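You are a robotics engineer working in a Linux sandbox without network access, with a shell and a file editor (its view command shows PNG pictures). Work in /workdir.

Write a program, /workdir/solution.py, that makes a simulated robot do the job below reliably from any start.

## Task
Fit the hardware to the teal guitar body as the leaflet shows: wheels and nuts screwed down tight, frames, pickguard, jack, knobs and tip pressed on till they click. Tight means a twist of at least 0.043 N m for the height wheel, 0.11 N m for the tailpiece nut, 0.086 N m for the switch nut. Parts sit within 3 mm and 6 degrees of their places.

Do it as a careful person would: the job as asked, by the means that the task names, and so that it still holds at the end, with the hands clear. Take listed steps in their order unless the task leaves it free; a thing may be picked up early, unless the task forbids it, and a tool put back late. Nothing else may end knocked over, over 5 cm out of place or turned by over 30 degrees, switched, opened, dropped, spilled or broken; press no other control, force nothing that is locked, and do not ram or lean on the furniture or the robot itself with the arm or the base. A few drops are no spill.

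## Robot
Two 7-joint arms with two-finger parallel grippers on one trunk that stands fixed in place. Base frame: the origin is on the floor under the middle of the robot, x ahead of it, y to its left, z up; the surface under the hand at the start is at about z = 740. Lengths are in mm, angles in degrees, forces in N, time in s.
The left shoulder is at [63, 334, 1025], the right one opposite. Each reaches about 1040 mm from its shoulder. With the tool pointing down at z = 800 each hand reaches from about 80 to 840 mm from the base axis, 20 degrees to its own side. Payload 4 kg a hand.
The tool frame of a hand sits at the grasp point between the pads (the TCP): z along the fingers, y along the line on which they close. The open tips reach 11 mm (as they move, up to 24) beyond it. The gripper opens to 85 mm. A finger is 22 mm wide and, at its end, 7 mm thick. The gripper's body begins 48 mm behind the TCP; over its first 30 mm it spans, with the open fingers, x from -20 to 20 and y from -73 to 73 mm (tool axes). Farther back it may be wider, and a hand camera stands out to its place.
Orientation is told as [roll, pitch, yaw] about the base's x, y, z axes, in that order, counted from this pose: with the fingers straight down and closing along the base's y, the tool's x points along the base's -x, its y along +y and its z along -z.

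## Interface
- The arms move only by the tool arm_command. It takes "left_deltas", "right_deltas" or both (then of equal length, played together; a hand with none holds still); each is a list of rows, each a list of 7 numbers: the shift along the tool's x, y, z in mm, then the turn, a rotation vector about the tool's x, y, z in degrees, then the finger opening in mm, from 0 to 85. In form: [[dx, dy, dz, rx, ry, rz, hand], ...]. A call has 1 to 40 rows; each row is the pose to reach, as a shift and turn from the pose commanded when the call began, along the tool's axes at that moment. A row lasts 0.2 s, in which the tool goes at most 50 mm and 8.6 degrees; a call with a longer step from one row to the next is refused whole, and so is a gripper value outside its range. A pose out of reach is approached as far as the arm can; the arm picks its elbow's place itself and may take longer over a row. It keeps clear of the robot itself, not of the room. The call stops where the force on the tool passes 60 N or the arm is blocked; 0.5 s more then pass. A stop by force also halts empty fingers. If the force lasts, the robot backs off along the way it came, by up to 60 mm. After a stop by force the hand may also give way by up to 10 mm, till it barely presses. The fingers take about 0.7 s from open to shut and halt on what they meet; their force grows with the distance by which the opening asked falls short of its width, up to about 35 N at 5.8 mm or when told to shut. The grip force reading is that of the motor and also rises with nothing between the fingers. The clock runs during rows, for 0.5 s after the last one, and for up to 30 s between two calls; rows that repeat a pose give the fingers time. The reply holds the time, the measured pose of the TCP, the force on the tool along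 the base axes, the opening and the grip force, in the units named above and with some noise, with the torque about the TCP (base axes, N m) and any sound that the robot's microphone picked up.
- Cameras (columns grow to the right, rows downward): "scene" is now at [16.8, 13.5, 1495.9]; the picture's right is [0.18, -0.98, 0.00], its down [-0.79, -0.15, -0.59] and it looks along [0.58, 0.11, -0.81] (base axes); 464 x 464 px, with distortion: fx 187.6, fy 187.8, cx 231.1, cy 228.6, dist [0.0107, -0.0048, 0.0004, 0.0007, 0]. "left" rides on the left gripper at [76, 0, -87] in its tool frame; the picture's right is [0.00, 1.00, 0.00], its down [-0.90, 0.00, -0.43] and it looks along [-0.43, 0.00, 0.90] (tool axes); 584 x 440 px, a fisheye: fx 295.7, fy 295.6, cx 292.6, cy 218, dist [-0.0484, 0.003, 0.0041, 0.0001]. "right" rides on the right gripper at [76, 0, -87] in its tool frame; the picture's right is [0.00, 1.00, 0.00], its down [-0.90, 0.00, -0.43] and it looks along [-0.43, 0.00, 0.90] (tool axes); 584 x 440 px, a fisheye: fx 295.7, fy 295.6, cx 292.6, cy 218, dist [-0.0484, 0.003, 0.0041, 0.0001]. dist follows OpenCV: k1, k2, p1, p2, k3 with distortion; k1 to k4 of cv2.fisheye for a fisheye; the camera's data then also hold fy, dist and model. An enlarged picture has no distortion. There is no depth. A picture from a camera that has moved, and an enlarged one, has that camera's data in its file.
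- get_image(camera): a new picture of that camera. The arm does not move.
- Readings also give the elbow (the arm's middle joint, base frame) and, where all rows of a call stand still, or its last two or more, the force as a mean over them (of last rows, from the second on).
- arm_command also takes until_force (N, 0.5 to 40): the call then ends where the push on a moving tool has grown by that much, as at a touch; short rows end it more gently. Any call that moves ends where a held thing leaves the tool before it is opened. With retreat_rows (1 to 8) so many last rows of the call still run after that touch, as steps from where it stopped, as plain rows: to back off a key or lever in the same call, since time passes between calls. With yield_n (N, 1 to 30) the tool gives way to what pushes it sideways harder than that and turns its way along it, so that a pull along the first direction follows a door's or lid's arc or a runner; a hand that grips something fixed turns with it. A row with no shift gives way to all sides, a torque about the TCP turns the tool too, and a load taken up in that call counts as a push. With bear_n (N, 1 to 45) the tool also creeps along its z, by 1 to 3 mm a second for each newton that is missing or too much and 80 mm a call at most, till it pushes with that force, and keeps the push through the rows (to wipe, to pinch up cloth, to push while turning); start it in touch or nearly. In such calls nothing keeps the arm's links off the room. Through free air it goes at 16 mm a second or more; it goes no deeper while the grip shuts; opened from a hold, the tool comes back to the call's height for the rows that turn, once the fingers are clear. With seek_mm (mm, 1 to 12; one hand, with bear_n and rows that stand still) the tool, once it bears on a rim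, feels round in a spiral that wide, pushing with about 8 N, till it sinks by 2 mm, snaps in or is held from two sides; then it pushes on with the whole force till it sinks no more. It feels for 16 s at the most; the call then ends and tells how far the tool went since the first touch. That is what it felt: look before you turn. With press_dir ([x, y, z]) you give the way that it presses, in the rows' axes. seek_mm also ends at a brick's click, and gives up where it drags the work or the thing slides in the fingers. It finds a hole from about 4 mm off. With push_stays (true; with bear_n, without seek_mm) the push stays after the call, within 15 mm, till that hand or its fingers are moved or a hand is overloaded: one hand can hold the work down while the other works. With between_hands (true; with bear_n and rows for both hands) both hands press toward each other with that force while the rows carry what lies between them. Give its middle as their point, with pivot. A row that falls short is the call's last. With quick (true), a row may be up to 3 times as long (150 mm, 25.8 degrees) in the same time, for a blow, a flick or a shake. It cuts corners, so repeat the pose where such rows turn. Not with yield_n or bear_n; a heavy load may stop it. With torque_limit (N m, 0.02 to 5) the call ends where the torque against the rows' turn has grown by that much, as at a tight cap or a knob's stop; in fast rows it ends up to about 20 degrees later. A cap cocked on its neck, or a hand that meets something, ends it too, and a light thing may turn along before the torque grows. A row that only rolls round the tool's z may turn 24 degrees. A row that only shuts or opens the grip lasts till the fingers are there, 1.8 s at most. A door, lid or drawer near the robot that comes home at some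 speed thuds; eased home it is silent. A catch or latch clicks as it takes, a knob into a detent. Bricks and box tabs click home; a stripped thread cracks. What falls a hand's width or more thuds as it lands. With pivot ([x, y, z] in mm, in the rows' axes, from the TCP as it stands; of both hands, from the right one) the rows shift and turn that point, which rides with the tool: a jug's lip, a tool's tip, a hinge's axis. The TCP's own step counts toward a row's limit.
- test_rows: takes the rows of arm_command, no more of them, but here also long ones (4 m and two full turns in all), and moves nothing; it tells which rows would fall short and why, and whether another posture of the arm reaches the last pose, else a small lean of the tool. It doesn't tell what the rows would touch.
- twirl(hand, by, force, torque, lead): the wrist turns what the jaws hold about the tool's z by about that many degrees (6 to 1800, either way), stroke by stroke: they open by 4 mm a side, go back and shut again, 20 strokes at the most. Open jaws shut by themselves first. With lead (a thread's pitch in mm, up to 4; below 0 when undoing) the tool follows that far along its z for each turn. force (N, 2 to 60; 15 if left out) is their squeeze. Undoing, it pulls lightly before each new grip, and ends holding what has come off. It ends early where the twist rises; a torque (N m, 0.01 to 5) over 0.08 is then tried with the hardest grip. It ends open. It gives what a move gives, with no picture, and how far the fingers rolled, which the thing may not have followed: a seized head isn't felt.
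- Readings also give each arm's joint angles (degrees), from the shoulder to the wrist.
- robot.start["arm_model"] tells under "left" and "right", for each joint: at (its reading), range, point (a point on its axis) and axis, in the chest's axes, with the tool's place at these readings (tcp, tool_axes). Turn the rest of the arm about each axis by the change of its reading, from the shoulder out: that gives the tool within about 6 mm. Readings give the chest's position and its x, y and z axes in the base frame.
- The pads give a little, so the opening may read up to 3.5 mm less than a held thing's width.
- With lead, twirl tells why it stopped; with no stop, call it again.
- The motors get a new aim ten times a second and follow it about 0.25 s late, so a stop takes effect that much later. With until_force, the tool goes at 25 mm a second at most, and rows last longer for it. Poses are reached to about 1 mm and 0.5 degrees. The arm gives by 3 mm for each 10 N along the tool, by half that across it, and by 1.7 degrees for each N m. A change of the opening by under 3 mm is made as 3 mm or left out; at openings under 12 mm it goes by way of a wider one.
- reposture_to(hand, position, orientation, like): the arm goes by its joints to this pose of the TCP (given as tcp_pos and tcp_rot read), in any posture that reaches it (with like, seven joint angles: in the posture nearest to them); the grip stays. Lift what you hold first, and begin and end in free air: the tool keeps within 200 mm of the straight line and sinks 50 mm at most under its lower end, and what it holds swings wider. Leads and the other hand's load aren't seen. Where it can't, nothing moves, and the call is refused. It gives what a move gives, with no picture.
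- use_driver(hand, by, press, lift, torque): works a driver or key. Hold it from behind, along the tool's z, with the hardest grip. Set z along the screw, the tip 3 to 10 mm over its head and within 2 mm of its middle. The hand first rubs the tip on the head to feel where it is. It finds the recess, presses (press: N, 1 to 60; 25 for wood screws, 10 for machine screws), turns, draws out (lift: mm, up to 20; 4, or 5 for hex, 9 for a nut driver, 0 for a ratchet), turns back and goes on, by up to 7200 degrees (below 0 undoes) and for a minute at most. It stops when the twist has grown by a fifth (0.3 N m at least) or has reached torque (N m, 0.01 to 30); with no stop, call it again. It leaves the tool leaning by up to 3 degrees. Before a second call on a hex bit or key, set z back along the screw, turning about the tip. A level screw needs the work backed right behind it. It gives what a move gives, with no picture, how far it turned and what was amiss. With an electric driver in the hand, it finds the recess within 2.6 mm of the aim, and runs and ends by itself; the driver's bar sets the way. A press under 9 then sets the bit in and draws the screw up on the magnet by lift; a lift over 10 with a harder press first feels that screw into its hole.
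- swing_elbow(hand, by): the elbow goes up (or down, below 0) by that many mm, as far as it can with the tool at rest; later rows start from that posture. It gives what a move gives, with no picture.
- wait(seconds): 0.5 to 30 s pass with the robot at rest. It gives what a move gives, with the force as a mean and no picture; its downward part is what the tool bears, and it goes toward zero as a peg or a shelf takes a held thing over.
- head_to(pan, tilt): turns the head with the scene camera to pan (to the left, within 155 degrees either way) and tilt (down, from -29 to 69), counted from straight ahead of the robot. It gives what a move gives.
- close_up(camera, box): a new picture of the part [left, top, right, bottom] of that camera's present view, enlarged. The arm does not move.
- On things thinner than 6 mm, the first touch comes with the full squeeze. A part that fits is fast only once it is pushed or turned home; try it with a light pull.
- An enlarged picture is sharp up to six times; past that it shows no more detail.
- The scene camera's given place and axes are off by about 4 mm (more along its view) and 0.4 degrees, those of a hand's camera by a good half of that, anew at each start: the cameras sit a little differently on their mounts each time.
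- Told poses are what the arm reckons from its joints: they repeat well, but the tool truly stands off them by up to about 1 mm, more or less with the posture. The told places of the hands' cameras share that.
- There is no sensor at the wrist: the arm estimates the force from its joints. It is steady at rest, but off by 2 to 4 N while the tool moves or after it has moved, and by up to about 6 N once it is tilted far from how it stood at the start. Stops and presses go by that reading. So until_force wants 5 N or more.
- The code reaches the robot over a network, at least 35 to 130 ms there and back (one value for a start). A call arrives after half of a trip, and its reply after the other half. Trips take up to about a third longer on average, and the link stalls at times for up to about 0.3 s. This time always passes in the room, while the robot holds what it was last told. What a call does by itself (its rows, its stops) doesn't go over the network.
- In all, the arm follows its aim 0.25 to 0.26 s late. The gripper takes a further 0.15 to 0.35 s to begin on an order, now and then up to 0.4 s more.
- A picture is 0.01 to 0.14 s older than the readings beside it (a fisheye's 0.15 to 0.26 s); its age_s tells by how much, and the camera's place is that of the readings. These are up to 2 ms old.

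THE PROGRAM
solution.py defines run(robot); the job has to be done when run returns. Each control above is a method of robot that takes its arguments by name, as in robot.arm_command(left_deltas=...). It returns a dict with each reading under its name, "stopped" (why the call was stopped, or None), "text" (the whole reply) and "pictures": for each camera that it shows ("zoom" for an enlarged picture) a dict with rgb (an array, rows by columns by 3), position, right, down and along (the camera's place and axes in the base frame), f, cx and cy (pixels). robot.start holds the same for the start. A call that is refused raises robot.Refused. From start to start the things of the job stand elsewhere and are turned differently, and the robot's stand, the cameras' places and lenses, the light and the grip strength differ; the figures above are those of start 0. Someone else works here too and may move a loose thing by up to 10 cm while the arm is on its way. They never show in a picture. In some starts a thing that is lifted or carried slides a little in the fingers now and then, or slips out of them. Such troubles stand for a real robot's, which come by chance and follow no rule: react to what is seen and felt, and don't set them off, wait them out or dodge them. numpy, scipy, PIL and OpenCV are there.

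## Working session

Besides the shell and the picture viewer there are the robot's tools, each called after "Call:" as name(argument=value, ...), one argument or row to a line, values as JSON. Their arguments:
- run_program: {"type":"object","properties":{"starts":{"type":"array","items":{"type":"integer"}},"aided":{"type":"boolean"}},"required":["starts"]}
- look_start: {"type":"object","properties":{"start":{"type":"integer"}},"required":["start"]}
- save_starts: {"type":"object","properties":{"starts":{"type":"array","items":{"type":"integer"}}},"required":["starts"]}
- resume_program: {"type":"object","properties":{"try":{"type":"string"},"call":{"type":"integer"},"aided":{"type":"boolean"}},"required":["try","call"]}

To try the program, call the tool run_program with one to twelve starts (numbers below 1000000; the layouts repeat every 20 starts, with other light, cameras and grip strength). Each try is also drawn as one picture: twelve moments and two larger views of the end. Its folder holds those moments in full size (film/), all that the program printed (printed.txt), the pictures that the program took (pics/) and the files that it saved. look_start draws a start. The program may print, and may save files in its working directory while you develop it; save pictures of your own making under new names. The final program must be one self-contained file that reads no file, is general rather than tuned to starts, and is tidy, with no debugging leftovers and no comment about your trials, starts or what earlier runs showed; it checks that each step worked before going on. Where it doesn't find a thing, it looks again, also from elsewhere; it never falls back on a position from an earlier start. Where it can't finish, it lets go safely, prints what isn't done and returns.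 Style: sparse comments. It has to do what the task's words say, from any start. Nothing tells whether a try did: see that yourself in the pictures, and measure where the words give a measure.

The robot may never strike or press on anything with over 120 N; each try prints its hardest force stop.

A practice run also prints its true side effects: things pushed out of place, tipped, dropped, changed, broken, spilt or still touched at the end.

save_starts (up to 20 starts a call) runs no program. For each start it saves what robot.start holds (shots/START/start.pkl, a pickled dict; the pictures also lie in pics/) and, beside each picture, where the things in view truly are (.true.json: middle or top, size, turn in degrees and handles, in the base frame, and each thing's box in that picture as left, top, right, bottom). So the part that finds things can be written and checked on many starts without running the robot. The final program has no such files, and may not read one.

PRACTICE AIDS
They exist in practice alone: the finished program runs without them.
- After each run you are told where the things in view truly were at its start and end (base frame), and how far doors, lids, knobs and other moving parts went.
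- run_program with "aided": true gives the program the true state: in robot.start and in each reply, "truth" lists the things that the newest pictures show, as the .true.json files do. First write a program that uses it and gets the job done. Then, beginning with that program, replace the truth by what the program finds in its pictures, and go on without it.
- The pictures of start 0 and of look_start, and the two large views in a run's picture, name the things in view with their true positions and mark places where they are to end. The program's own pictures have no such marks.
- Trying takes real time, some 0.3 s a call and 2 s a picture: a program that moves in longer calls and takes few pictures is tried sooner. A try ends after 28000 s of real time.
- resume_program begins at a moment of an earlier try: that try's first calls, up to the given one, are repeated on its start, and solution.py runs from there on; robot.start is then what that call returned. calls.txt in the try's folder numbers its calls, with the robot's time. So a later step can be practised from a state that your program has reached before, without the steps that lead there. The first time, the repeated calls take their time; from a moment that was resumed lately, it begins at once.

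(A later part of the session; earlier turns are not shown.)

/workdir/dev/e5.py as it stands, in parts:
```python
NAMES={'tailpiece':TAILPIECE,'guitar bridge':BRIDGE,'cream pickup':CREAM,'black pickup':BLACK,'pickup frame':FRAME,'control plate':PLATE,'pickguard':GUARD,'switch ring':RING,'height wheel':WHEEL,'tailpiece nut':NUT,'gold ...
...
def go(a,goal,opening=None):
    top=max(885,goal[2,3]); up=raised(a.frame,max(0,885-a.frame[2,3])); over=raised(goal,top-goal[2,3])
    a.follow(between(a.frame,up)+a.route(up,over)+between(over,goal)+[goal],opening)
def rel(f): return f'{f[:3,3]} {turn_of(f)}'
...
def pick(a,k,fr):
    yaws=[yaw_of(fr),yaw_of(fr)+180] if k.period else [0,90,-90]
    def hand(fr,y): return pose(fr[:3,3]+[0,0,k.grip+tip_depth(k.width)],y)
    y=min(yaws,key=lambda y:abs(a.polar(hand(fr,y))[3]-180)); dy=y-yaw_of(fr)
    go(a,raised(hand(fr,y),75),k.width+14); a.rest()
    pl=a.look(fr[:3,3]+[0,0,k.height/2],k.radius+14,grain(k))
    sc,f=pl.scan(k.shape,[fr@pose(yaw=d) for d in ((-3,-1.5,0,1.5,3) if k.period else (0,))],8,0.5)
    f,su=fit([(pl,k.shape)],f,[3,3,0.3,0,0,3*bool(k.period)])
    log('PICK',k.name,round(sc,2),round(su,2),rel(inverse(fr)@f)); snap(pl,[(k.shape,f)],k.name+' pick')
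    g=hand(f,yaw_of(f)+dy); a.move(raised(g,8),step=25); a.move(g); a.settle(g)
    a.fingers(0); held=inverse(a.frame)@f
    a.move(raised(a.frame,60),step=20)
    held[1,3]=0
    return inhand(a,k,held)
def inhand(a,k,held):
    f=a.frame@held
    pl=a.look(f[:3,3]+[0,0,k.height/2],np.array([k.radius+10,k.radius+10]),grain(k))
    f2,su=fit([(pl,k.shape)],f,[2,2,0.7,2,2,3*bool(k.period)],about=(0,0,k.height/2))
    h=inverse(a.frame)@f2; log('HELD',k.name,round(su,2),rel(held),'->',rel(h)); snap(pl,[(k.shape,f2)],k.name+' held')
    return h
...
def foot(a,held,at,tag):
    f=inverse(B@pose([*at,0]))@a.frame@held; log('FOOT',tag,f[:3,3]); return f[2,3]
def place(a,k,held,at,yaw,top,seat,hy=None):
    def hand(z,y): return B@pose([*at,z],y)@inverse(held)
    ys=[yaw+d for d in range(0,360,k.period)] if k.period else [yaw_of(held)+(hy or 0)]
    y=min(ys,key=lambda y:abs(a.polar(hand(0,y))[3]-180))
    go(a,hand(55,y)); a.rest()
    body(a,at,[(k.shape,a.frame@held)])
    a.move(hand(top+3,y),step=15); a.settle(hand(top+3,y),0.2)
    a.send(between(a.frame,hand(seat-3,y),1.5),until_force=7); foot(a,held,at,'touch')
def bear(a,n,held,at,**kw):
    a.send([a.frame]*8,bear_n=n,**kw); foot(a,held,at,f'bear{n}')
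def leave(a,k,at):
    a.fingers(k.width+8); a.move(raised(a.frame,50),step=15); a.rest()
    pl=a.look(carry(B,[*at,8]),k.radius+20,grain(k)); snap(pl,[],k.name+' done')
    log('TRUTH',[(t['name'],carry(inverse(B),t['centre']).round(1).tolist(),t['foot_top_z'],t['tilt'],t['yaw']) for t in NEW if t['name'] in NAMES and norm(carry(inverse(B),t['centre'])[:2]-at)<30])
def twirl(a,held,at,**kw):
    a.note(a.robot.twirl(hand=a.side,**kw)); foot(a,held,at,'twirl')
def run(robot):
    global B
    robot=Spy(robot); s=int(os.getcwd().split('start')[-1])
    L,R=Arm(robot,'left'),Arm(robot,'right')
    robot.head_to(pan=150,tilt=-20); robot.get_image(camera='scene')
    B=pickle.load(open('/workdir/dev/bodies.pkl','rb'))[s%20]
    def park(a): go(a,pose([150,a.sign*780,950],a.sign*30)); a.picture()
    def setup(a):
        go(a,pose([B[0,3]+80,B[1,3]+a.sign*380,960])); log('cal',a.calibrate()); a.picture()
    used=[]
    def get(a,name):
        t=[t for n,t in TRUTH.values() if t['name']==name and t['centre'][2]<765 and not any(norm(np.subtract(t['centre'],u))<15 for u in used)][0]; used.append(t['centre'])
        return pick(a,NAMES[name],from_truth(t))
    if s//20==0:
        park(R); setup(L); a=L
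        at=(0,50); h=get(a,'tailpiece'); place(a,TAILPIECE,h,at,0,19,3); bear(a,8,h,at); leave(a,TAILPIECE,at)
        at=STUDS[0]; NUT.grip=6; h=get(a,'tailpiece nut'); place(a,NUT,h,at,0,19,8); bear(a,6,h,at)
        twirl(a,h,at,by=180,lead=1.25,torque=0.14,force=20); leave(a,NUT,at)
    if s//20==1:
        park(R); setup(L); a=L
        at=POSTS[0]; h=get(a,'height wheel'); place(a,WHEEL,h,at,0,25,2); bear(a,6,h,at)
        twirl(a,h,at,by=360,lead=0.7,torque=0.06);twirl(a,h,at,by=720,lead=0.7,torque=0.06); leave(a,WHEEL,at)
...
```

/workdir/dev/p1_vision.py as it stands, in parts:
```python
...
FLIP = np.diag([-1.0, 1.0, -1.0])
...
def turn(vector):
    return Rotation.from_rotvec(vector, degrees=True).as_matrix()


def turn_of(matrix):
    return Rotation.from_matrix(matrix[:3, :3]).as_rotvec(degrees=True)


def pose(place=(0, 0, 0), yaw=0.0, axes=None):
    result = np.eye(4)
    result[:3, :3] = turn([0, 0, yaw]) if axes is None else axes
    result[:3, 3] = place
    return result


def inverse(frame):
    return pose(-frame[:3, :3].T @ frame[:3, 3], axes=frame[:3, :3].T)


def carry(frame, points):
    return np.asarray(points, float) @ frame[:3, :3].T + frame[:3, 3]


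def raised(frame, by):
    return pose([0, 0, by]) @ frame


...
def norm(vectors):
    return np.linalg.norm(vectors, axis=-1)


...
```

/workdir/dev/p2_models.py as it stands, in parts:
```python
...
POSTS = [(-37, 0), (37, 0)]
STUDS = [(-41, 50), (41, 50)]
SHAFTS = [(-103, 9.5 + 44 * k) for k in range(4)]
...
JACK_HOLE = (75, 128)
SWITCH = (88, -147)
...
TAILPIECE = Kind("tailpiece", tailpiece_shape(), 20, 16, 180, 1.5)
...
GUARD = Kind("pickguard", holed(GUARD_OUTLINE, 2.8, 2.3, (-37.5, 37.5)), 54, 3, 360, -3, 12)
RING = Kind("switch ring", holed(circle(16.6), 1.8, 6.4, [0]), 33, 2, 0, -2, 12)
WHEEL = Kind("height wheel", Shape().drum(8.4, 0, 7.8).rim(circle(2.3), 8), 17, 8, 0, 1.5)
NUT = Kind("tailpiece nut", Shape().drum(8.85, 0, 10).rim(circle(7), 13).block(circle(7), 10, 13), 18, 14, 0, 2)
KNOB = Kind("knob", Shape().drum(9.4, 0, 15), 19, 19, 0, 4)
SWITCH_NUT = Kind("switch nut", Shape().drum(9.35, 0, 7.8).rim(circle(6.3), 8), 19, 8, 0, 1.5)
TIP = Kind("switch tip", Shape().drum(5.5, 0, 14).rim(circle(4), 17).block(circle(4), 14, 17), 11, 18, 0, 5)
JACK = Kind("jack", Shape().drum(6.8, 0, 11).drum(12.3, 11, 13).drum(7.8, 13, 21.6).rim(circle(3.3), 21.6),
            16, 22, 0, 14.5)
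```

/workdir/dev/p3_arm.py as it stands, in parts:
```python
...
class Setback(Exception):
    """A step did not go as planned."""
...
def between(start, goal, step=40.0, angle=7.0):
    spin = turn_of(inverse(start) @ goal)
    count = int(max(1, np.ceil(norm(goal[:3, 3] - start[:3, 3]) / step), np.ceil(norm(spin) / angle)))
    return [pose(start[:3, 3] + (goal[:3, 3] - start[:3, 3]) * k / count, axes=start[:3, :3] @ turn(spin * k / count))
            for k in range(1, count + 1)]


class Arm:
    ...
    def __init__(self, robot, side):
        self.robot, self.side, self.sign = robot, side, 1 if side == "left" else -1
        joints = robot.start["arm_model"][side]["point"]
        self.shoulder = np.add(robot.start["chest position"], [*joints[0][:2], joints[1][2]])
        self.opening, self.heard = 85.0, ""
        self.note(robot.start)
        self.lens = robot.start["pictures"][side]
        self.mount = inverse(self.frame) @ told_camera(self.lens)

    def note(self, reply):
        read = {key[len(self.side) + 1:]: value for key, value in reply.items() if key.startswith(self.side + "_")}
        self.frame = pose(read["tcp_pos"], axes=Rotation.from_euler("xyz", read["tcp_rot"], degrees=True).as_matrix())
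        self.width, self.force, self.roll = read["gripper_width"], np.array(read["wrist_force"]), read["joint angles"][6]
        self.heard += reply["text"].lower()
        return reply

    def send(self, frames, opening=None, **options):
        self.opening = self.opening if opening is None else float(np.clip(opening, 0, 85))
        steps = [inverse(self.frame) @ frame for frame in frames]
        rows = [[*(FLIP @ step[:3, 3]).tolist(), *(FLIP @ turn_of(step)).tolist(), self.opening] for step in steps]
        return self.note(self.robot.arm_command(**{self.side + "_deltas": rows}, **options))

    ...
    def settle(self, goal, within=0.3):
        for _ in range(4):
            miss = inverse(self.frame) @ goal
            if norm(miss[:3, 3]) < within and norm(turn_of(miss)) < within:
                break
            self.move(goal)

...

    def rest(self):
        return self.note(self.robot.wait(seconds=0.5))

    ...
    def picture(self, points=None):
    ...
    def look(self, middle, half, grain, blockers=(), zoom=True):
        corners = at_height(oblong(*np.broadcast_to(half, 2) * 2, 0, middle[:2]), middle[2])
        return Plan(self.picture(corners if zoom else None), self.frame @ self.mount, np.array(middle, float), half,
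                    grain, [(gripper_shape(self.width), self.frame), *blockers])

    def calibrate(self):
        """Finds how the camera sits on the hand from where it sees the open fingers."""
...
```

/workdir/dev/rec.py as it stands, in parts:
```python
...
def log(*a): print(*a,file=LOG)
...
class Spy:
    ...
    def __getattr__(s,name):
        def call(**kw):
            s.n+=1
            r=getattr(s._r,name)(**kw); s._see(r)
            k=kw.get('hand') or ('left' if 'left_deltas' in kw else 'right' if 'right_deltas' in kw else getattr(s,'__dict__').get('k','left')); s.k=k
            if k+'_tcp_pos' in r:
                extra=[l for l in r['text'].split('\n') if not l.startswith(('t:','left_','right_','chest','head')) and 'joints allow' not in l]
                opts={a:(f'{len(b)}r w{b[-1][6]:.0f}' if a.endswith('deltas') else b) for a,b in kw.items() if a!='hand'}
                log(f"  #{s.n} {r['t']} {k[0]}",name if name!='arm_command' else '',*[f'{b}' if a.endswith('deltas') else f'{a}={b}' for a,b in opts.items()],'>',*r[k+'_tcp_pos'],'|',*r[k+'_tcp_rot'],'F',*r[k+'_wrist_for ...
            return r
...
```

View /workdir/runs/010_start49/film.png

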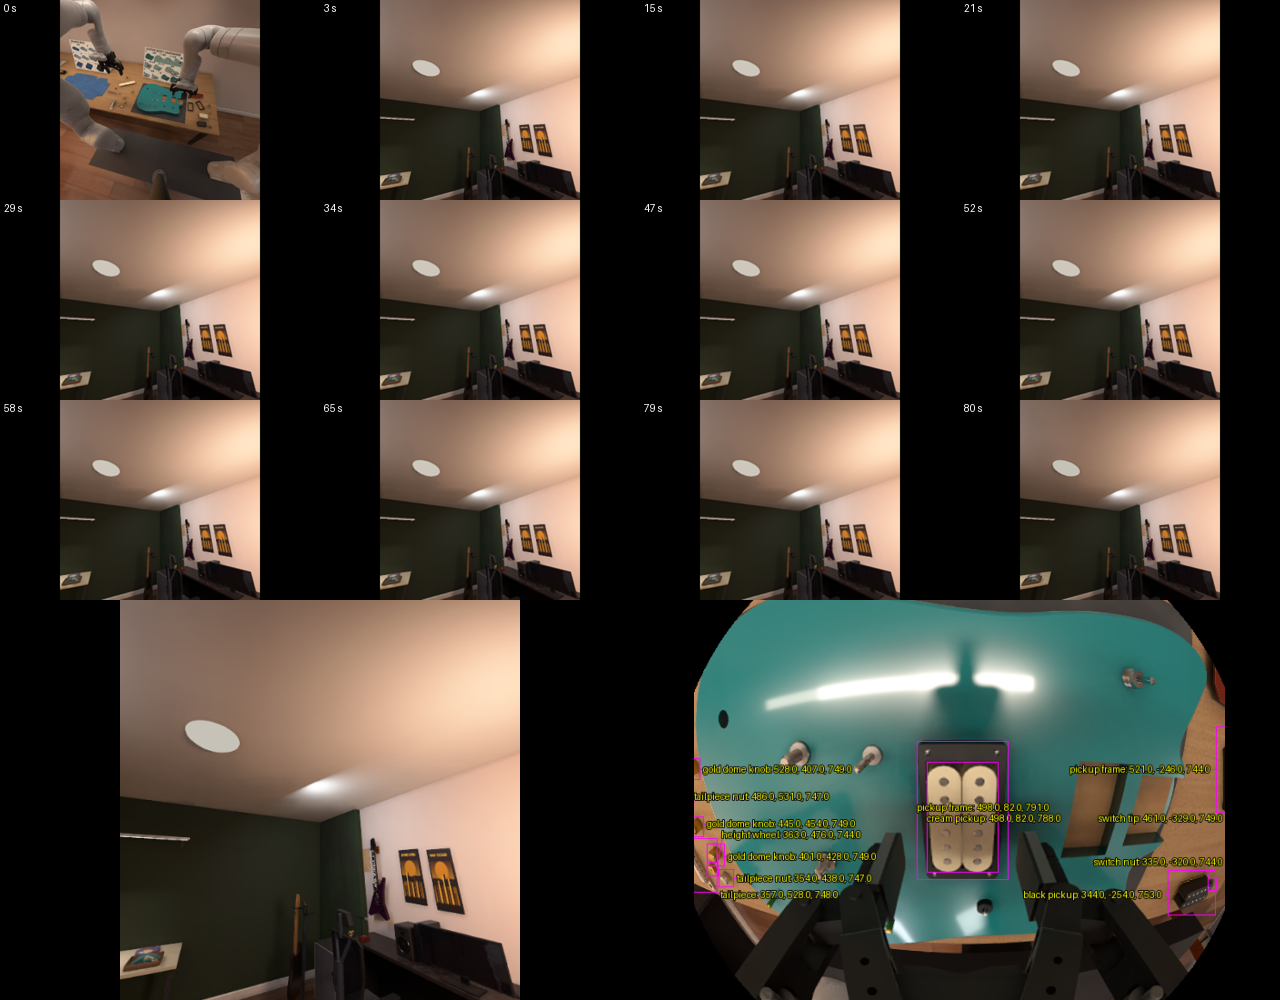

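View /workdir/runs/010_start29/sheet0.png

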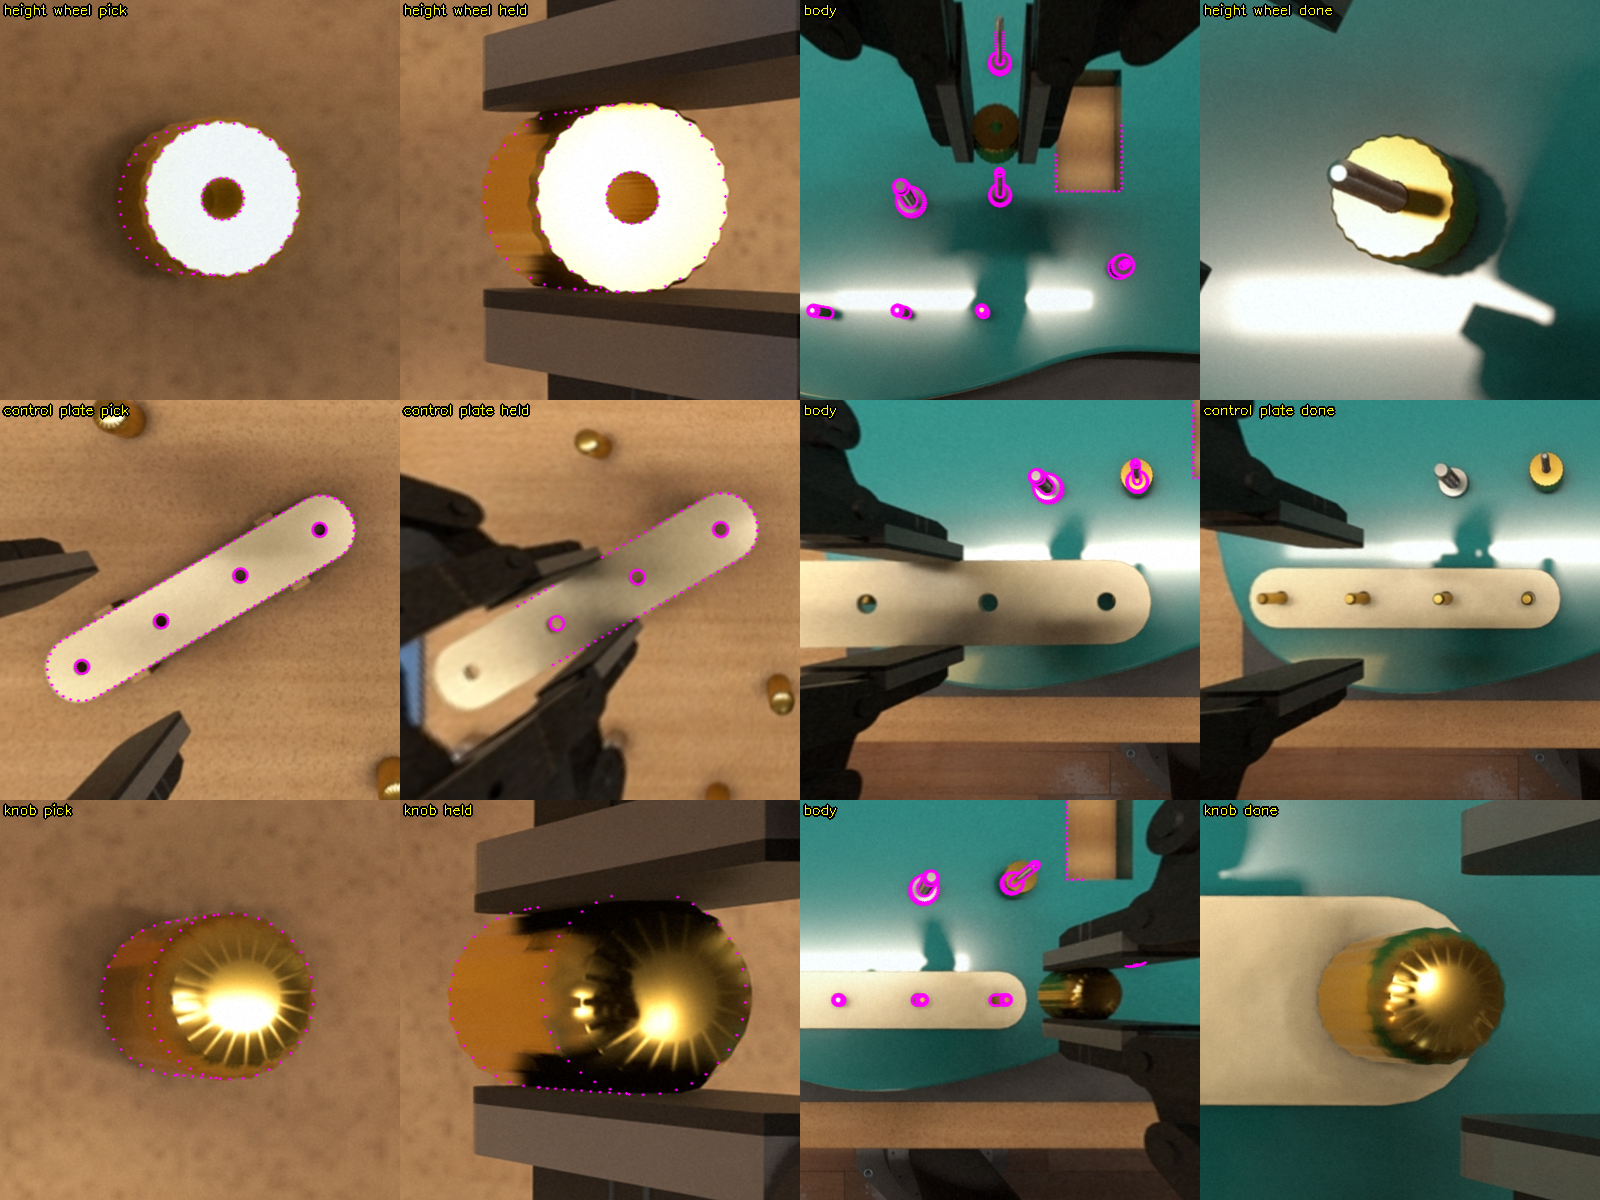

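```bash
cd /workdir/dev
python - <<'EOF'
s=open('p3_arm.py').read()
s=s.replace('''        self.note(robot.start)
''','''        self.note(robot.start)
        self.aim, self.doubt = self.frame, np.ones(2)
''')
a=s.index('    def send('); b=s.index('    def rest(')
s=s[:a]+'''    def track(self, goal=None):
        """Estimates the commanded pose, from which rows count and about which the hand scatters."""
        miss = None if goal is None else inverse(goal) @ self.frame
        if miss is None or norm(miss[:3, 3]) > 3 or norm(turn_of(miss)) > 1.2:
            self.aim, self.doubt = self.frame, np.ones(2)
        elif goal is not self.aim:
            self.doubt += [self.doubt[1] * (norm(goal[:3, 3] - self.aim[:3, 3]) / 115) ** 2 + 0.02, 0.02]
            self.doubt /= self.doubt + 1
            self.aim = goal @ pose(self.doubt[0] * miss[:3, 3], axes=turn(self.doubt[1] * turn_of(miss)))

    def send(self, frames, opening=None, **options):
        self.opening = self.opening if opening is None else float(np.clip(opening, 0, 85))
        steps = [inverse(self.aim) @ frame for frame in frames]
        rows = [[*(FLIP @ step[:3, 3]).tolist(), *(FLIP @ turn_of(step)).tolist(), self.opening] for step in steps]
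        reply = self.note(self.robot.arm_command(**{self.side + "_deltas": rows}, **options))
        self.track(None if reply["stopped"] or "bear_n" in options else frames[-1])
        return reply["stopped"]

    def follow(self, frames, opening=None):
        while frames:
            turned = np.cumsum([norm(turn_of(inverse(a) @ b)) for a, b in zip([self.aim] + frames, frames)])
            count = min(38, np.searchsorted(turned, 160))
            stopped = self.send(between(self.aim, frames[0], 48, 8.4)[:-1] + frames[:count], opening)
            if stopped or norm(self.frame[:3, 3] - frames[count - 1][:3, 3]) > 22:
                raise Setback(f"the {self.side} arm fell short ({stopped or 'out of reach'})")
            frames = frames[count:]

    def move(self, goal, opening=None, step=40.0):
        self.follow(between(self.aim, goal, step) + [goal], opening)

    def fingers(self, opening):
        self.send([self.aim] * 2, opening)

'''+s[b:]
open('p3_arm.py','w').write(s)
s=open('e5.py').read()
s=s.replace('; a.settle(g)','').replace('; a.settle(hand(top+3,y),0.2)','').replace('between(a.frame','between(a.aim').replace('raised(a.frame','raised(a.aim').replace('[a.frame]*8','[a.aim]*8')
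s=s[:s.index('    if s//20==0:')]
s=s.replace("go(a,pose([B[0,3]+80,B[1,3]+a.sign*380,960])); log('cal',a.calibrate()); a.picture()","go(a,pose([B[0,3]+80,B[1,3]+a.sign*380,960])); log('cal',a.calibrate()); a.picture(); a.look(np.array([B[0,3]-80,B[1,3]+a.sign*400,740]),120,2)")
s+='''    def press(a,h,at,n=30):
        a.send(between(a.aim,raised(a.aim,-30),1),until_force=n); foot(a,h,at,f'press{n}')
    def curve(a,k,n=14):
        a.fingers(0)
        for i in range(n):
            a.send([a.aim@pose(yaw=-2),a.aim@pose(yaw=-4),a.aim@pose(yaw=-4)])
            if i%3==2: a.fingers(k.width+8); a.fingers(0)
            if 'crack' in a.heard: break
    def truth(a,at):
        a.look(carry(B,[*at,8]),25,0.2); log('TRUTH',[(t['name'],t['foot_top_z'],t['tilt'],t['yaw']) for t in NEW if t['name'] in NAMES and norm(carry(inverse(B),t['centre'])[:2]-at)<10])
    if s//20==0:
        park(R); setup(L); a=L
        at=(0,50); h=get(a,'tailpiece'); place(a,TAILPIECE,h,at,0,19,3); leave(a,TAILPIECE,at)
        at=STUDS[0]; NUT.grip=6; h=get(a,'tailpiece nut'); place(a,NUT,h,at,0,19,8)
        twirl(a,h,at,by=720,lead=1.25,torque=0.14); truth(a,at)
        for dz in (3,1,1,1,1,-1):
            a.move(raised(a.aim,dz)); a.fingers(0); log('TIPS',a.frame[2,3]-24-B[2,3]); a.fingers(26)
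        for i in range(3):
            twirl(a,h,at,by=720,lead=1.25,torque=0.14); truth(a,at)
            if 'rose' in a.heard: break
        leave(a,NUT,at)
    if s//20==1:
        park(R); setup(L); a=L
        at=POSTS[0]; h=get(a,'height wheel'); place(a,WHEEL,h,at,0,25,2)
        twirl(a,h,at,by=1500,lead=0.7,torque=0.06); truth(a,at); curve(a,WHEEL); leave(a,WHEEL,at)
        for at in SHAFTS[:3]:
            h=get(a,'gold dome knob'); place(a,KNOB,h,at,0,14,2,hy=0); press(a,h,at); inhand(a,KNOB,h); leave(a,KNOB,at)
    if s//20==2:
        park(L); setup(R); a=R
        at=(-78,-104.5); h=get(a,'pickguard'); place(a,GUARD,h,at,90,11,6); press(a,h,at); leave(a,GUARD,at)
        at=(-70,25); h=get(a,'output jack'); place(a,JACK,h,at,0,0,0,hy=0); leave(a,JACK,at); park(R); setup(L); a=L
        h=pick(a,JACK,B@pose([*at,0])); at=JACK_HOLE; place(a,JACK,h,at,0,0,-11); press(a,h,at); leave(a,JACK,at)
    if s//20==3:
        park(L); setup(R); a=R; at=SWITCH
        h=get(a,'switch ring'); place(a,RING,h,at,0,24,2); leave(a,RING,at)
        h=get(a,'switch nut'); place(a,SWITCH_NUT,h,at,0,24,2)
        for i in range(3):
            twirl(a,h,at,by=1200,lead=1,torque=0.11); truth(a,at)
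            if 'rose' in a.heard: break
        curve(a,SWITCH_NUT); leave(a,SWITCH_NUT,at)
        h=get(a,'switch tip'); place(a,TIP,h,at,0,24,10); press(a,h,at); leave(a,TIP,at)
'''
s=s.replace("run(robot):\n    global B","run(robot):\n    import traceback\n    try: run2(robot)\n    except Exception: log(traceback.format_exc())\ndef run2(robot):\n    global B")
open('e7.py','w').write(s)
s=open('rec.py').read()
s=s.replace("extra=[l for l in","extra=[l.split('; the commanded')[0].replace('the force on the tool changed by as much as was asked','TOUCH') for l in")
open('rec.py','w').write(s)
EOF
cat p1_vision.py p2_models.py p3_arm.py rec.py e7.py > ../solution.py
```

```text
(no output)
```

Call:
run_program(
  starts=[9,29,49,69],
  aided=true,
)

```text
start 9: the program ran to its end; ended at 164 s after 73 calls; force stops 0; side effects: none; picture: runs/012_start9/film.png
truly, at the start (base frame, mm): cream pickup middle [415.0, -266.0, 753.0], turned -179.0 degrees; black pickup middle [344.0, -254.0, 753.0], turned -176.0 degrees; guitar bridge middle [480.0, 604.0, 747.0], turned -7.0 degrees; tailpiece middle [357.0, 528.0, 748.0], turned -85.0 degrees; control plate middle [621.0, 502.0, 753.0], turned -60.0 degrees; switch ring middle [712.0, -207.0, 753.0], turned -109.0 degrees; pickup frame middle [490.0, -162.0, 744.0], turned -87.0 degrees; pickup frame middle [521.0, -246.0, 744.0], turned -60.0 degrees; height wheel middle [535.0, 591.0, 744.0], turned 116.0 degrees; tailpiece nut middle [486.0, 531.0, 747.0], turned -169.0 degrees; height wheel middle [363.0, 476.0, 744.0], turned -100.0 degrees; tailpiece nut middle [354.0, 438.0, 747.0], turned 107.0 degrees; gold dome knob middle [710.0, 544.0, 749.0], turned -86.0 degrees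; gold dome knob middle [528.0, 407.0, 749.0], turned 31.0 degrees; gold dome knob middle [445.0, 454.0, 749.0], turned -117.0 degrees; gold dome knob middle [401.0, 428.0, 749.0], turned -146.0 degrees
truly, at the end (base frame, mm): cream pickup middle [415.0, -266.0, 753.0], turned -179.0 degrees; black pickup middle [344.0, -254.0, 753.0], turned -176.0 degrees; guitar bridge middle [480.0, 604.0, 747.0], turned -7.0 degrees; tailpiece middle [498.0, 182.0, 798.0], turned -90.0 degrees; control plate middle [621.0, 502.0, 753.0], turned -60.0 degrees; switch ring middle [712.0, -207.0, 753.0], turned -109.0 degrees; pickup frame middle [521.0, -246.0, 744.0], turned -60.0 degrees; height wheel middle [535.0, 591.0, 744.0], turned 116.0 degrees; tailpiece nut middle [457.0, 182.0, 808.0], turned -79.0 degrees; height wheel middle [363.0, 476.0, 744.0], turned -100.0 degrees; tailpiece nut middle [354.0, 438.0, 747.0], turned 107.0 degrees; gold dome knob middle [710.0, 544.0, 749.0], turned -86.0 degrees; gold dome knob middle [528.0, 407.0, 749.0], turned 31.0 degrees; gold dome knob middle [445.0, 454.0, 749.0], turned -117.0 degrees; gold dome knob middle [401.0, 428.0, 749.0], turned -146.0 degrees; switch nut middle [335.0, -320.0, 744.0], turned 13.0 degrees

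start 29: the program ran to its end; ended at 282 s after 118 calls; force stops 0; side effects: none; picture: runs/012_start29/film.png
truly, at the start (base frame, mm): cream pickup middle [415.0, -266.0, 753.0], turned -179.0 degrees; black pickup middle [345.0, -253.0, 753.0], turned -176.0 degrees; guitar bridge middle [479.0, 604.0, 747.0], turned -7.0 degrees; tailpiece middle [357.0, 528.0, 748.0], turned -85.0 degrees; control plate middle [621.0, 502.0, 753.0], turned -60.0 degrees; switch ring middle [712.0, -206.0, 753.0], turned -109.0 degrees; pickup frame middle [490.0, -162.0, 744.0], turned -87.0 degrees; pickup frame middle [521.0, -245.0, 744.0], turned -60.0 degrees; height wheel middle [535.0, 591.0, 744.0], turned 116.0 degrees; tailpiece nut middle [486.0, 531.0, 747.0], turned -169.0 degrees; height wheel middle [363.0, 476.0, 744.0], turned -100.0 degrees; tailpiece nut middle [354.0, 438.0, 747.0], turned 107.0 degrees; gold dome knob middle [710.0, 544.0, 749.0], turned -86.0 degrees; gold dome knob middle [528.0, 408.0, 749.0], turned 31.0 degrees; gold dome knob middle [445.0, 454.0, 749.0], turned -117.0 degrees; gold dome knob middle [401.0, 429.0, 749.0], turned -146.0 degrees
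truly, at the end (base frame, mm): cream pickup middle [415.0, -266.0, 753.0], turned -179.0 degrees; black pickup middle [345.0, -253.0, 753.0], turned -176.0 degrees; guitar bridge middle [479.0, 604.0, 747.0], turned -7.0 degrees; tailpiece middle [357.0, 528.0, 748.0], turned -85.0 degrees; control plate middle [621.0, 502.0, 753.0], turned -60.0 degrees; switch ring middle [712.0, -206.0, 753.0], turned -109.0 degrees; pickup frame middle [521.0, -245.0, 744.0], turned -60.0 degrees; height wheel middle [461.0, 132.0, 793.0], turned -58.0 degrees; tailpiece nut middle [486.0, 531.0, 747.0], turned -169.0 degrees; height wheel middle [363.0, 476.0, 744.0], turned -100.0 degrees; tailpiece nut middle [354.0, 438.0, 747.0], turned 107.0 degrees; gold dome knob middle [395.0, 142.0, 799.0], turned 0.0 degrees; gold dome knob middle [395.0, 186.0, 799.0], turned 133.0 degrees; gold dome knob middle [395.0, 230.0, 800.0], turned -29.0 degrees; gold dome knob middle [401.0, 429.0, 749.0], turned -146.0 degrees; switch nut middle [335.0, -320.0, 744.0], turned 13.0 degrees

start 49: the program ran to its end; ended at 10 s after 9 calls; force stops 0; side effects: none; picture: runs/012_start49/film.png
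truly, at the start (base frame, mm): cream pickup middle [415.0, -266.0, 753.0], turned -179.0 degrees; black pickup middle [344.0, -254.0, 753.0], turned -176.0 degrees; guitar bridge middle [480.0, 604.0, 747.0], turned -7.0 degrees; tailpiece middle [357.0, 528.0, 748.0], turned -85.0 degrees; control plate middle [621.0, 502.0, 753.0], turned -60.0 degrees; switch ring middle [712.0, -207.0, 753.0], turned -109.0 degrees; pickup frame middle [490.0, -162.0, 744.0], turned -87.0 degrees; pickup frame middle [521.0, -246.0, 744.0], turned -60.0 degrees; height wheel middle [535.0, 591.0, 744.0], turned 116.0 degrees; tailpiece nut middle [486.0, 531.0, 747.0], turned -169.0 degrees; height wheel middle [363.0, 476.0, 744.0], turned -100.0 degrees; tailpiece nut middle [354.0, 438.0, 747.0], turned 107.0 degrees; gold dome knob middle [710.0, 544.0, 749.0], turned -86.0 degrees; gold dome knob middle [528.0, 407.0, 749.0], turned 31.0 degrees; gold dome knob middle [445.0, 454.0, 749.0], turned -117.0 degrees; gold dome knob middle [401.0, 428.0, 749.0], turned -146.0 degrees
truly, at the end (base frame, mm): cream pickup middle [415.0, -266.0, 753.0], turned -179.0 degrees; black pickup middle [344.0, -254.0, 753.0], turned -176.0 degrees; guitar bridge middle [480.0, 604.0, 747.0], turned -7.0 degrees; tailpiece middle [357.0, 528.0, 748.0], turned -85.0 degrees; control plate middle [621.0, 502.0, 753.0], turned -60.0 degrees; switch ring middle [712.0, -207.0, 753.0], turned -109.0 degrees; pickup frame middle [490.0, -162.0, 744.0], turned -87.0 degrees; pickup frame middle [521.0, -246.0, 744.0], turned -60.0 degrees; height wheel middle [535.0, 591.0, 744.0], turned 116.0 degrees; tailpiece nut middle [486.0, 531.0, 747.0], turned -169.0 degrees; height wheel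 middle [363.0, 476.0, 744.0], turned -100.0 degrees; tailpiece nut middle [354.0, 438.0, 747.0], turned 107.0 degrees; gold dome knob middle [528.0, 407.0, 749.0], turned 31.0 degrees; gold dome knob middle [445.0, 454.0, 749.0], turned -117.0 degrees; gold dome knob middle [401.0, 428.0, 749.0], turned -146.0 degrees; switch nut middle [335.0, -320.0, 744.0], turned 13.0 degrees

start 69: the program ran to its end; ended at 263 s after 72 calls; force stops 0; side effects: none; picture: runs/012_start69/film.png
truly, at the start (base frame, mm): cream pickup middle [415.0, -266.0, 753.0], turned -179.0 degrees; black pickup middle [345.0, -253.0, 753.0], turned -176.0 degrees; guitar bridge middle [479.0, 604.0, 747.0], turned -7.0 degrees; tailpiece middle [357.0, 528.0, 748.0], turned -85.0 degrees; control plate middle [621.0, 502.0, 753.0], turned -60.0 degrees; switch ring middle [712.0, -206.0, 753.0], turned -109.0 degrees; pickup frame middle [490.0, -162.0, 744.0], turned -87.0 degrees; pickup frame middle [521.0, -245.0, 744.0], turned -60.0 degrees; height wheel middle [535.0, 591.0, 744.0], turned 116.0 degrees; tailpiece nut middle [486.0, 531.0, 747.0], turned -169.0 degrees; height wheel middle [363.0, 476.0, 744.0], turned -100.0 degrees; tailpiece nut middle [354.0, 438.0, 747.0], turned 107.0 degrees; gold dome knob middle [710.0, 544.0, 749.0], turned -86.0 degrees; gold dome knob middle [528.0, 408.0, 749.0], turned 31.0 degrees; gold dome knob middle [445.0, 454.0, 749.0], turned -117.0 degrees; gold dome knob middle [401.0, 429.0, 749.0], turned -146.0 degrees
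truly, at the end (base frame, mm): cream pickup middle [415.0, -266.0, 753.0], turned -179.0 degrees; black pickup middle [345.0, -253.0, 753.0], turned -176.0 degrees; guitar bridge middle [479.0, 604.0, 747.0], turned -7.0 degrees; tailpiece middle [357.0, 528.0, 748.0], turned -85.0 degrees; control plate middle [621.0, 502.0, 753.0], turned -60.0 degrees; switch ring middle [586.0, -15.0, 788.0], turned -20.0 degrees; pickup frame middle [490.0, -162.0, 744.0], turned -87.0 degrees; pickup frame middle [521.0, -245.0, 744.0], turned -60.0 degrees; height wheel middle [535.0, 591.0, 744.0], turned 116.0 degrees; tailpiece nut middle [486.0, 531.0, 747.0], turned -169.0 degrees; height wheel middle [363.0, 476.0, 744.0], turned -100.0 degrees; tailpiece nut middle [354.0, 438.0, 747.0], turned 107.0 degrees; gold dome knob middle [710.0, 544.0, 749.0], turned -86.0 degrees; gold dome knob middle [528.0, 408.0, 749.0], turned 31.0 degrees; gold dome knob middle [445.0, 454.0, 749.0], turned -117.0 degrees; gold dome knob middle [401.0, 429.0, 749.0], turned -146.0 degrees
```

```bash
cd /workdir/runs; grep -A60 'HELD tailpiece nut' 012_start9/log.txt | grep -vE ' 2r w2[0-9] ' | cut -c1-260; echo; grep -A40 'HELD height' 012_start29/log.txt | cut -c1-260
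```

```text
HELD tailpiece nut 0.74 [  0.13   0.   -29.87] [ 0.08 -0.21 10.9 ] -> [  0.37  -0.05 -29.79] [-0.03  0.1  10.9 ]
  #38 60.1 l  22r w0 > 504.4 323.7 885.6 | 0.0 -0.2 115.5 F 0.8 1.4 0.1 Mz -0.1 w 18.0 34.2 q7 52.5
  #39 64.0 l  17r w0 > 457.4 182.7 872.0 | 0.0 -0.1 0.1 F -0.3 0.1 1.8 Mz 0.04 w 18.0 33.4 q7 127.6
  #40 65.1 l wait seconds=0.5 > 457.5 182.9 872.2 | 0.0 -0.1 0.1 F -0.4 0.1 1.8 Mz 0.03 w 18.0 33.1 q7 127.6
BODY 0.63 0.54 [498.17 131.81 787.36] [-0.12 -0.   -0.18] [457.32 181.93 787.26]
  #42 67.4 l  4r w0 > 456.6 182.4 839.4 | 0.0 0.0 0.1 F 1.3 -0.5 1.1 Mz 0.08 w 18.0 33.6 q7 124.8
  #43 69.5 l  12r w0 until_force=7 > 457.4 182.2 833.4 | 0.0 -0.1 -0.4 F 0.8 -0.2 1.9 Mz 0.13 w 18.0 33.5 q7 124.6 stopped in row 7 (left hand): TOUCH
FOOT touch [ 0.5   0.18 16.35]
  #44 126.2 l twirl by=720 lead=1.25 torque=0.14 > 457.4 182.0 830.5 | 0.0 0.3 -0.5 F -0.3 0.2 1.1 Mz 0.15 w 27.5 0.1 q7 123.2 fingers rolled: 720.0 strokes: 5
FOOT twirl [ 0.29 -0.02 13.45]
TRUTH [('tailpiece nut', [801.0, 815.0], 0, -80.0)]
  #46 128.0 l  2r w0 > 457.2 182.0 832.2 | 0.0 0.4 -0.5 F 0.5 -0.5 -2.9 Mz 0.05 w 18.0 33.8 q7 123.3
  #47 129.0 l  2r w0 > 457.2 182.0 832.2 | 0.0 0.4 -0.5 F 0.1 -0.4 -3.6 Mz 0.05 w 18.0 33.2 q7 123.3
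TIPS 20.839351133155446
  #50 133.8 l  2r w0 > 457.8 182.0 839.1 | 0.1 0.1 -0.5 F -0.4 1.1 9.7 Mz -0.06 w 0.0 24.2 q7 123.6
TIPS 27.739351133155424
  #53 138.3 l  2r w0 > 458.0 182.7 839.2 | 0.2 0.5 -0.4 F -0.1 1.2 6.3 Mz 0.0 w 0.0 23.3 q7 123.9
TIPS 27.839351133155446
  #56 142.5 l  2r w0 > 457.4 181.7 839.1 | 0.1 0.5 -0.4 F -0.4 1.0 5.1 Mz -0.02 w 0.0 23.9 q7 123.9
TIPS 27.739351133155424
  #59 147.4 l  2r w0 > 457.2 181.3 839.1 | -0.1 0.4 -0.5 F -0.3 -0.4 3.7 Mz 0.02 w 0.0 24.0 q7 123.9
TIPS 27.739351133155424
  #62 151.3 l  2r w0 > 457.1 181.4 839.2 | -0.1 0.3 -0.5 F 0.2 0.5 5.3 Mz -0.07 w 0.0 23.3 q7 123.9
TIPS 27.839351133155446
  #64 155.7 l twirl by=720 lead=1.25 torque=0.14 > 456.9 181.6 839.4 | -0.1 0.4 -0.5 F 0.8 -0.1 -0.1 Mz -0.04 w 0.0 27.0 q7 124.0 fingers rolled: 0.0 strokes: 0 stopped: the jaws are shut, and hold nothing
FOOT twirl [-0.26 -0.49 22.35]
TRUTH [('tailpiece nut', [801.0, 815.0], 0, -79.0)]
  #66 157.8 l twirl by=720 lead=1.25 torque=0.14 > 456.9 181.6 839.4 | -0.1 0.4 -0.5 F 0.7 -0.2 -0.1 Mz -0.06 w 0.0 27.4 q7 124.0 fingers rolled: 0.0 strokes: 0 stopped: the jaws are shut, and hold nothing
FOOT twirl [-0.26 -0.49 22.35]
TRUTH [('tailpiece nut', [801.0, 815.0], 0, -79.0)]
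  #68 159.9 l twirl by=720 lead=1.25 torque=0.14 > 456.9 181.6 839.4 | -0.1 0.4 -0.5 F 0.8 -0.1 0.0 Mz -0.04 w 0.0 27.4 q7 124.0 fingers rolled: 0.0 strokes: 0 stopped: the jaws are shut, and hold nothing
FOOT twirl [-0.26 -0.49 22.35]
TRUTH [('tailpiece nut', [801.0, 815.0], 0, -79.0)]
  #71 163.2 l  5r w26 > 457.4 181.8 889.2 | -0.1 0.4 -0.5 F 0.3 -0.6 -0.5 Mz -0.04 w 26.0 0.0 q7 128.0
  #72 164.2 l wait seconds=0.5 > 457.3 181.7 888.9 | -0.1 0.4 -0.5 F 0.3 -0.6 -0.5 Mz -0.02 w 26.0 0.0 q7 127.9
TRUTH [('tailpiece nut', [-41.3, 50.0, 20.7], [801.0, 815.0], 0, -79.0)]

HELD height wheel 0.85 [  0.52   0.   -25.89] [ -0.  -0. -64.] -> [  0.53  -0.04 -25.78] [ -0.37  -0.27 -64.  ]
  #20 34.5 l  22r w0 > 544.7 305.6 884.3 | -0.1 -0.2 115.6 F -0.5 0.6 -0.1 Mz 0.16 w 17.5 41.0 q7 49.4
  #21 38.5 l  17r w0 > 454.3 131.7 867.6 | 0.8 0.2 -0.2 F -0.2 0.5 0.8 Mz 0.24 w 17.5 40.3 q7 120.5
  #22 39.5 l wait seconds=0.5 > 454.4 131.7 867.8 | 0.8 0.2 -0.2 F -0.1 0.6 0.7 Mz 0.24 w 17.5 41.0 q7 120.5
BODY 0.76 0.69 [497.36 131.57 787.67] [-0.05 -0.08  0.09] [460.36 131.51 787.62]
  #24 41.4 l  3r w0 > 460.0 131.7 841.2 | 0.6 -0.1 -0.1 F -1.5 -0.7 0.9 Mz 0.26 w 17.5 40.8 q7 118.8
  #25 45.7 l  20r w0 until_force=7 > 460.4 131.3 816.3 | 0.5 -0.1 -0.1 F -0.3 0.1 0.1 Mz 0.4 w 17.5 40.8 q7 116.9 stopped in row 19 (left hand): TOUCH
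FOOT touch [ 0.62 -0.03  2.9 ]
  #26 117.7 l twirl by=1500 lead=0.7 torque=0.06 > 460.5 131.4 816.2 | 1.1 0.0 -60.5 F -0.7 0.6 0.3 Mz 0.26 w 26.2 0.0 q7 166.9 fingers rolled: 960.0 strokes: 6
FOOT twirl [ 0.8  -0.35  2.8 ]
TRUTH [('height wheel', [789.0, 797.0], 0, -31.0)]
  #28 119.1 l  2r w0 > 460.6 131.4 816.2 | 1.1 0.0 -60.5 F -1.0 0.6 0.4 Mz 0.26 w 17.1 40.9 q7 166.9
  #29 120.3 l  3r w0 > 460.7 131.3 816.2 | 0.9 0.5 -64.1 F -2.0 -0.6 -0.2 Mz 0.15 w 17.1 41.1 q7 170.3
  #30 121.5 l  3r w0 > 460.7 131.4 816.2 | 1.0 0.4 -68.2 F 0.4 -1.5 -0.4 Mz 0.29 w 17.1 40.4 q7 173.1
  #31 122.6 l  3r w0 > 460.6 131.4 816.2 | 1.0 0.5 -72.4 F -2.4 -0.8 1.6 Mz 0.3 w 17.1 40.9 q7 175.5
  #32 124.0 l  2r w25 > 460.6 131.4 816.3 | 1.0 0.5 -72.4 F -2.5 -0.9 1.4 Mz 0.29 w 25.5 0.0 q7 175.5
  #33 125.3 l  2r w0 > 460.8 131.4 815.4 | 1.0 0.5 -72.4 F -1.2 -0.7 0.9 Mz 0.32 w 17.1 41.0 q7 175.4
  #34 126.5 l  3r w0 > 460.7 131.5 815.4 | 1.2 0.4 -76.1 F 0.0 -2.6 -0.1 Mz 0.13 w 17.1 40.6 q7 174.8
  #35 127.7 l  3r w0 > 460.9 131.6 815.4 | 1.0 0.4 -80.2 F -0.9 -0.7 1.0 Mz 0.02 w 17.1 41.1 q7 175.2
  #36 128.8 l  3r w0 > 460.8 131.6 815.4 | 1.1 0.7 -84.2 F -0.5 2.3 0.1 Mz 0.16 w 17.1 40.9 q7 175.1
  #37 130.0 l  2r w25 > 460.5 131.0 815.5 | 1.1 0.7 -84.2 F -1.6 0.1 0.3 Mz 0.25 w 25.5 0.0 q7 175.0
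  #38 131.6 l  2r w0 > 460.9 131.0 815.6 | 1.1 0.7 -84.2 F 0.1 0.3 0.6 Mz 0.28 w 17.1 40.4 q7 175.0
  #39 132.9 l  3r w0 > 460.7 131.3 815.7 | 1.1 0.7 -88.4 F 1.1 -0.8 2.2 Mz 0.12 w 17.1 40.8 q7 175.5
  #40 133.8 l  3r w0 > 460.7 131.3 815.7 | 1.1 0.7 -88.4 F 1.3 -0.6 2.2 Mz 0.11 w 17.1 40.1 q7 175.5 left hand out of reach, approached as far as the arm can: row 2 (row 2: joint 6, 7 at its end (1 is at the shoulder); short by 0.0 mm and 4.0 degrees)
  #41 134.8 l  3r w0 > 460.7 131.3 815.7 | 1.1 0.7 -88.4 F 1.3 -0.7 2.3 Mz 0.13 w 17.1 41.0 q7 175.5 left hand out of reach, approached as far as the arm can: row 2 (row 2: joint 6, 7 at its end (1 is at the shoulder); short by 0.0 mm and 4.0 degrees)
  #42 136.2 l  2r w25 > 459.7 131.7 815.5 | 1.1 0.7 -88.4 F -1.3 -0.5 1.6 Mz 0.22 w 25.5 0.1 q7 175.3
  #43 137.7 l  2r w0 > 460.7 131.7 816.0 | 1.2 0.7 -88.3 F 1.2 -1.2 0.4 Mz 0.27 w 17.1 40.7 q7 175.3
  #44 138.7 l  3r w0 > 460.7 131.7 816.0 | 1.2 0.7 -88.3 F 1.1 -1.2 0.3 Mz 0.26 w 17.1 41.4 q7 175.3 left hand out of reach, approached as far as the arm can: row 2 (row 2: joint 6, 7 at its end (1 is at the shoulder); short by 0.0 mm and 4.0 degrees)
  #45 139.7 l  3r w0 > 460.7 131.7 816.0 | 1.2 0.7 -88.3 F 1.0 -1.1 0.3 Mz 0.26 w 17.1 40.5 q7 175.3 left hand out of reach, approached as far as the arm can: row 2 (row 2: joint 6, 7 at its end (1 is at the shoulder); short by 0.0 mm and 4.0 degrees)
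  #46 140.6 l  3r w0 > 460.7 131.7 816.0 | 1.2 0.7 -88.3 F 1.1 -1.2 0.3 Mz 0.27 w 17.1 40.8 q7 175.3 left hand out of reach, approached as far as the arm can: row 2 (row 2: joint 6, 7 at its end (1 is at the shoulder); short by 0.0 mm and 4.0 degrees)
  #47 142.0 l  2r w25 > 459.9 130.8 815.7 | 0.8 0.9 -88.3 F -1.3 -0.1 0.1 Mz 0.23 w 25.5 0.1 q7 175.4
  #48 143.4 l  2r w0 > 460.6 130.7 815.9 | 0.9 0.8 -88.3 F 1.8 -1.1 -0.9 Mz 0.19 w 17.1 41.0 q7 175.4
  #49 144.3 l  3r w0 > 460.6 130.7 815.9 | 0.9 0.8 -88.3 F 1.7 -1.2 -1.0 Mz 0.2 w 17.1 40.6 q7 175.4 left hand out of reach, approached as far as the arm can: row 2 (row 2: joint 6, 7 at its end (1 is at the shoulder); short by 0.0 mm and 4.0 degrees)
  #50 145.3 l  3r w0 > 460.6 130.7 815.9 | 0.9 0.8 -88.3 F 1.8 -1.1 -0.9 Mz 0.19 w 17.1 40.9 q7 175.4 left hand out of reach, approached as far as the arm can: row 2 (row 2: joint 6, 7 at its end (1 is at the shoulder); short by 0.0 mm and 4.0 degrees)
  #51 146.7 l  2r w25 > 459.7 131.3 815.5 | 0.9 0.8 -88.3 F -0.6 1.1 -0.6 Mz 0.15 w 25.5 0.0 q7 175.3
  #52 148.2 l  5r w25 > 459.3 131.0 866.0 | 1.0 0.8 -88.3 F -1.5 -0.4 -0.7 Mz 0.17 w 25.5 0.0 q7 175.3
  #53 149.3 l wait seconds=0.5 > 459.2 131.1 865.7 | 0.9 0.8 -88.3 F -1.4 -0.4 -0.7 Mz 0.18 w 25.5 0.1 q7 175.3
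TRUTH [('height wheel', [-36.3, 0.5, 5.4], [789.0, 797.0], 0, -58.0)]
  #55 154.7 l  21r w33 > 605.9 263.1 884.2 | 0.0 -0.4 67.7 F 0.0 -0.8 0.1 Mz 0.24 w 33.4 0.0 q7 60.8
  #56 159.3 l  20r w33 > 697.9 470.9 884.3 | 0.1 0.2 -136.5 F -4.1 -0.9 -0.2 Mz 0.28 w 33.4 0.1 q7 -55.1
  #57 161.6 l  9r w33 > 709.7 544.2 843.4 | 0.0 0.0 -90.0 F -0.3 -0.7 -0.1 Mz 0.16 w 33.4 0.0 q7 -89.8
```

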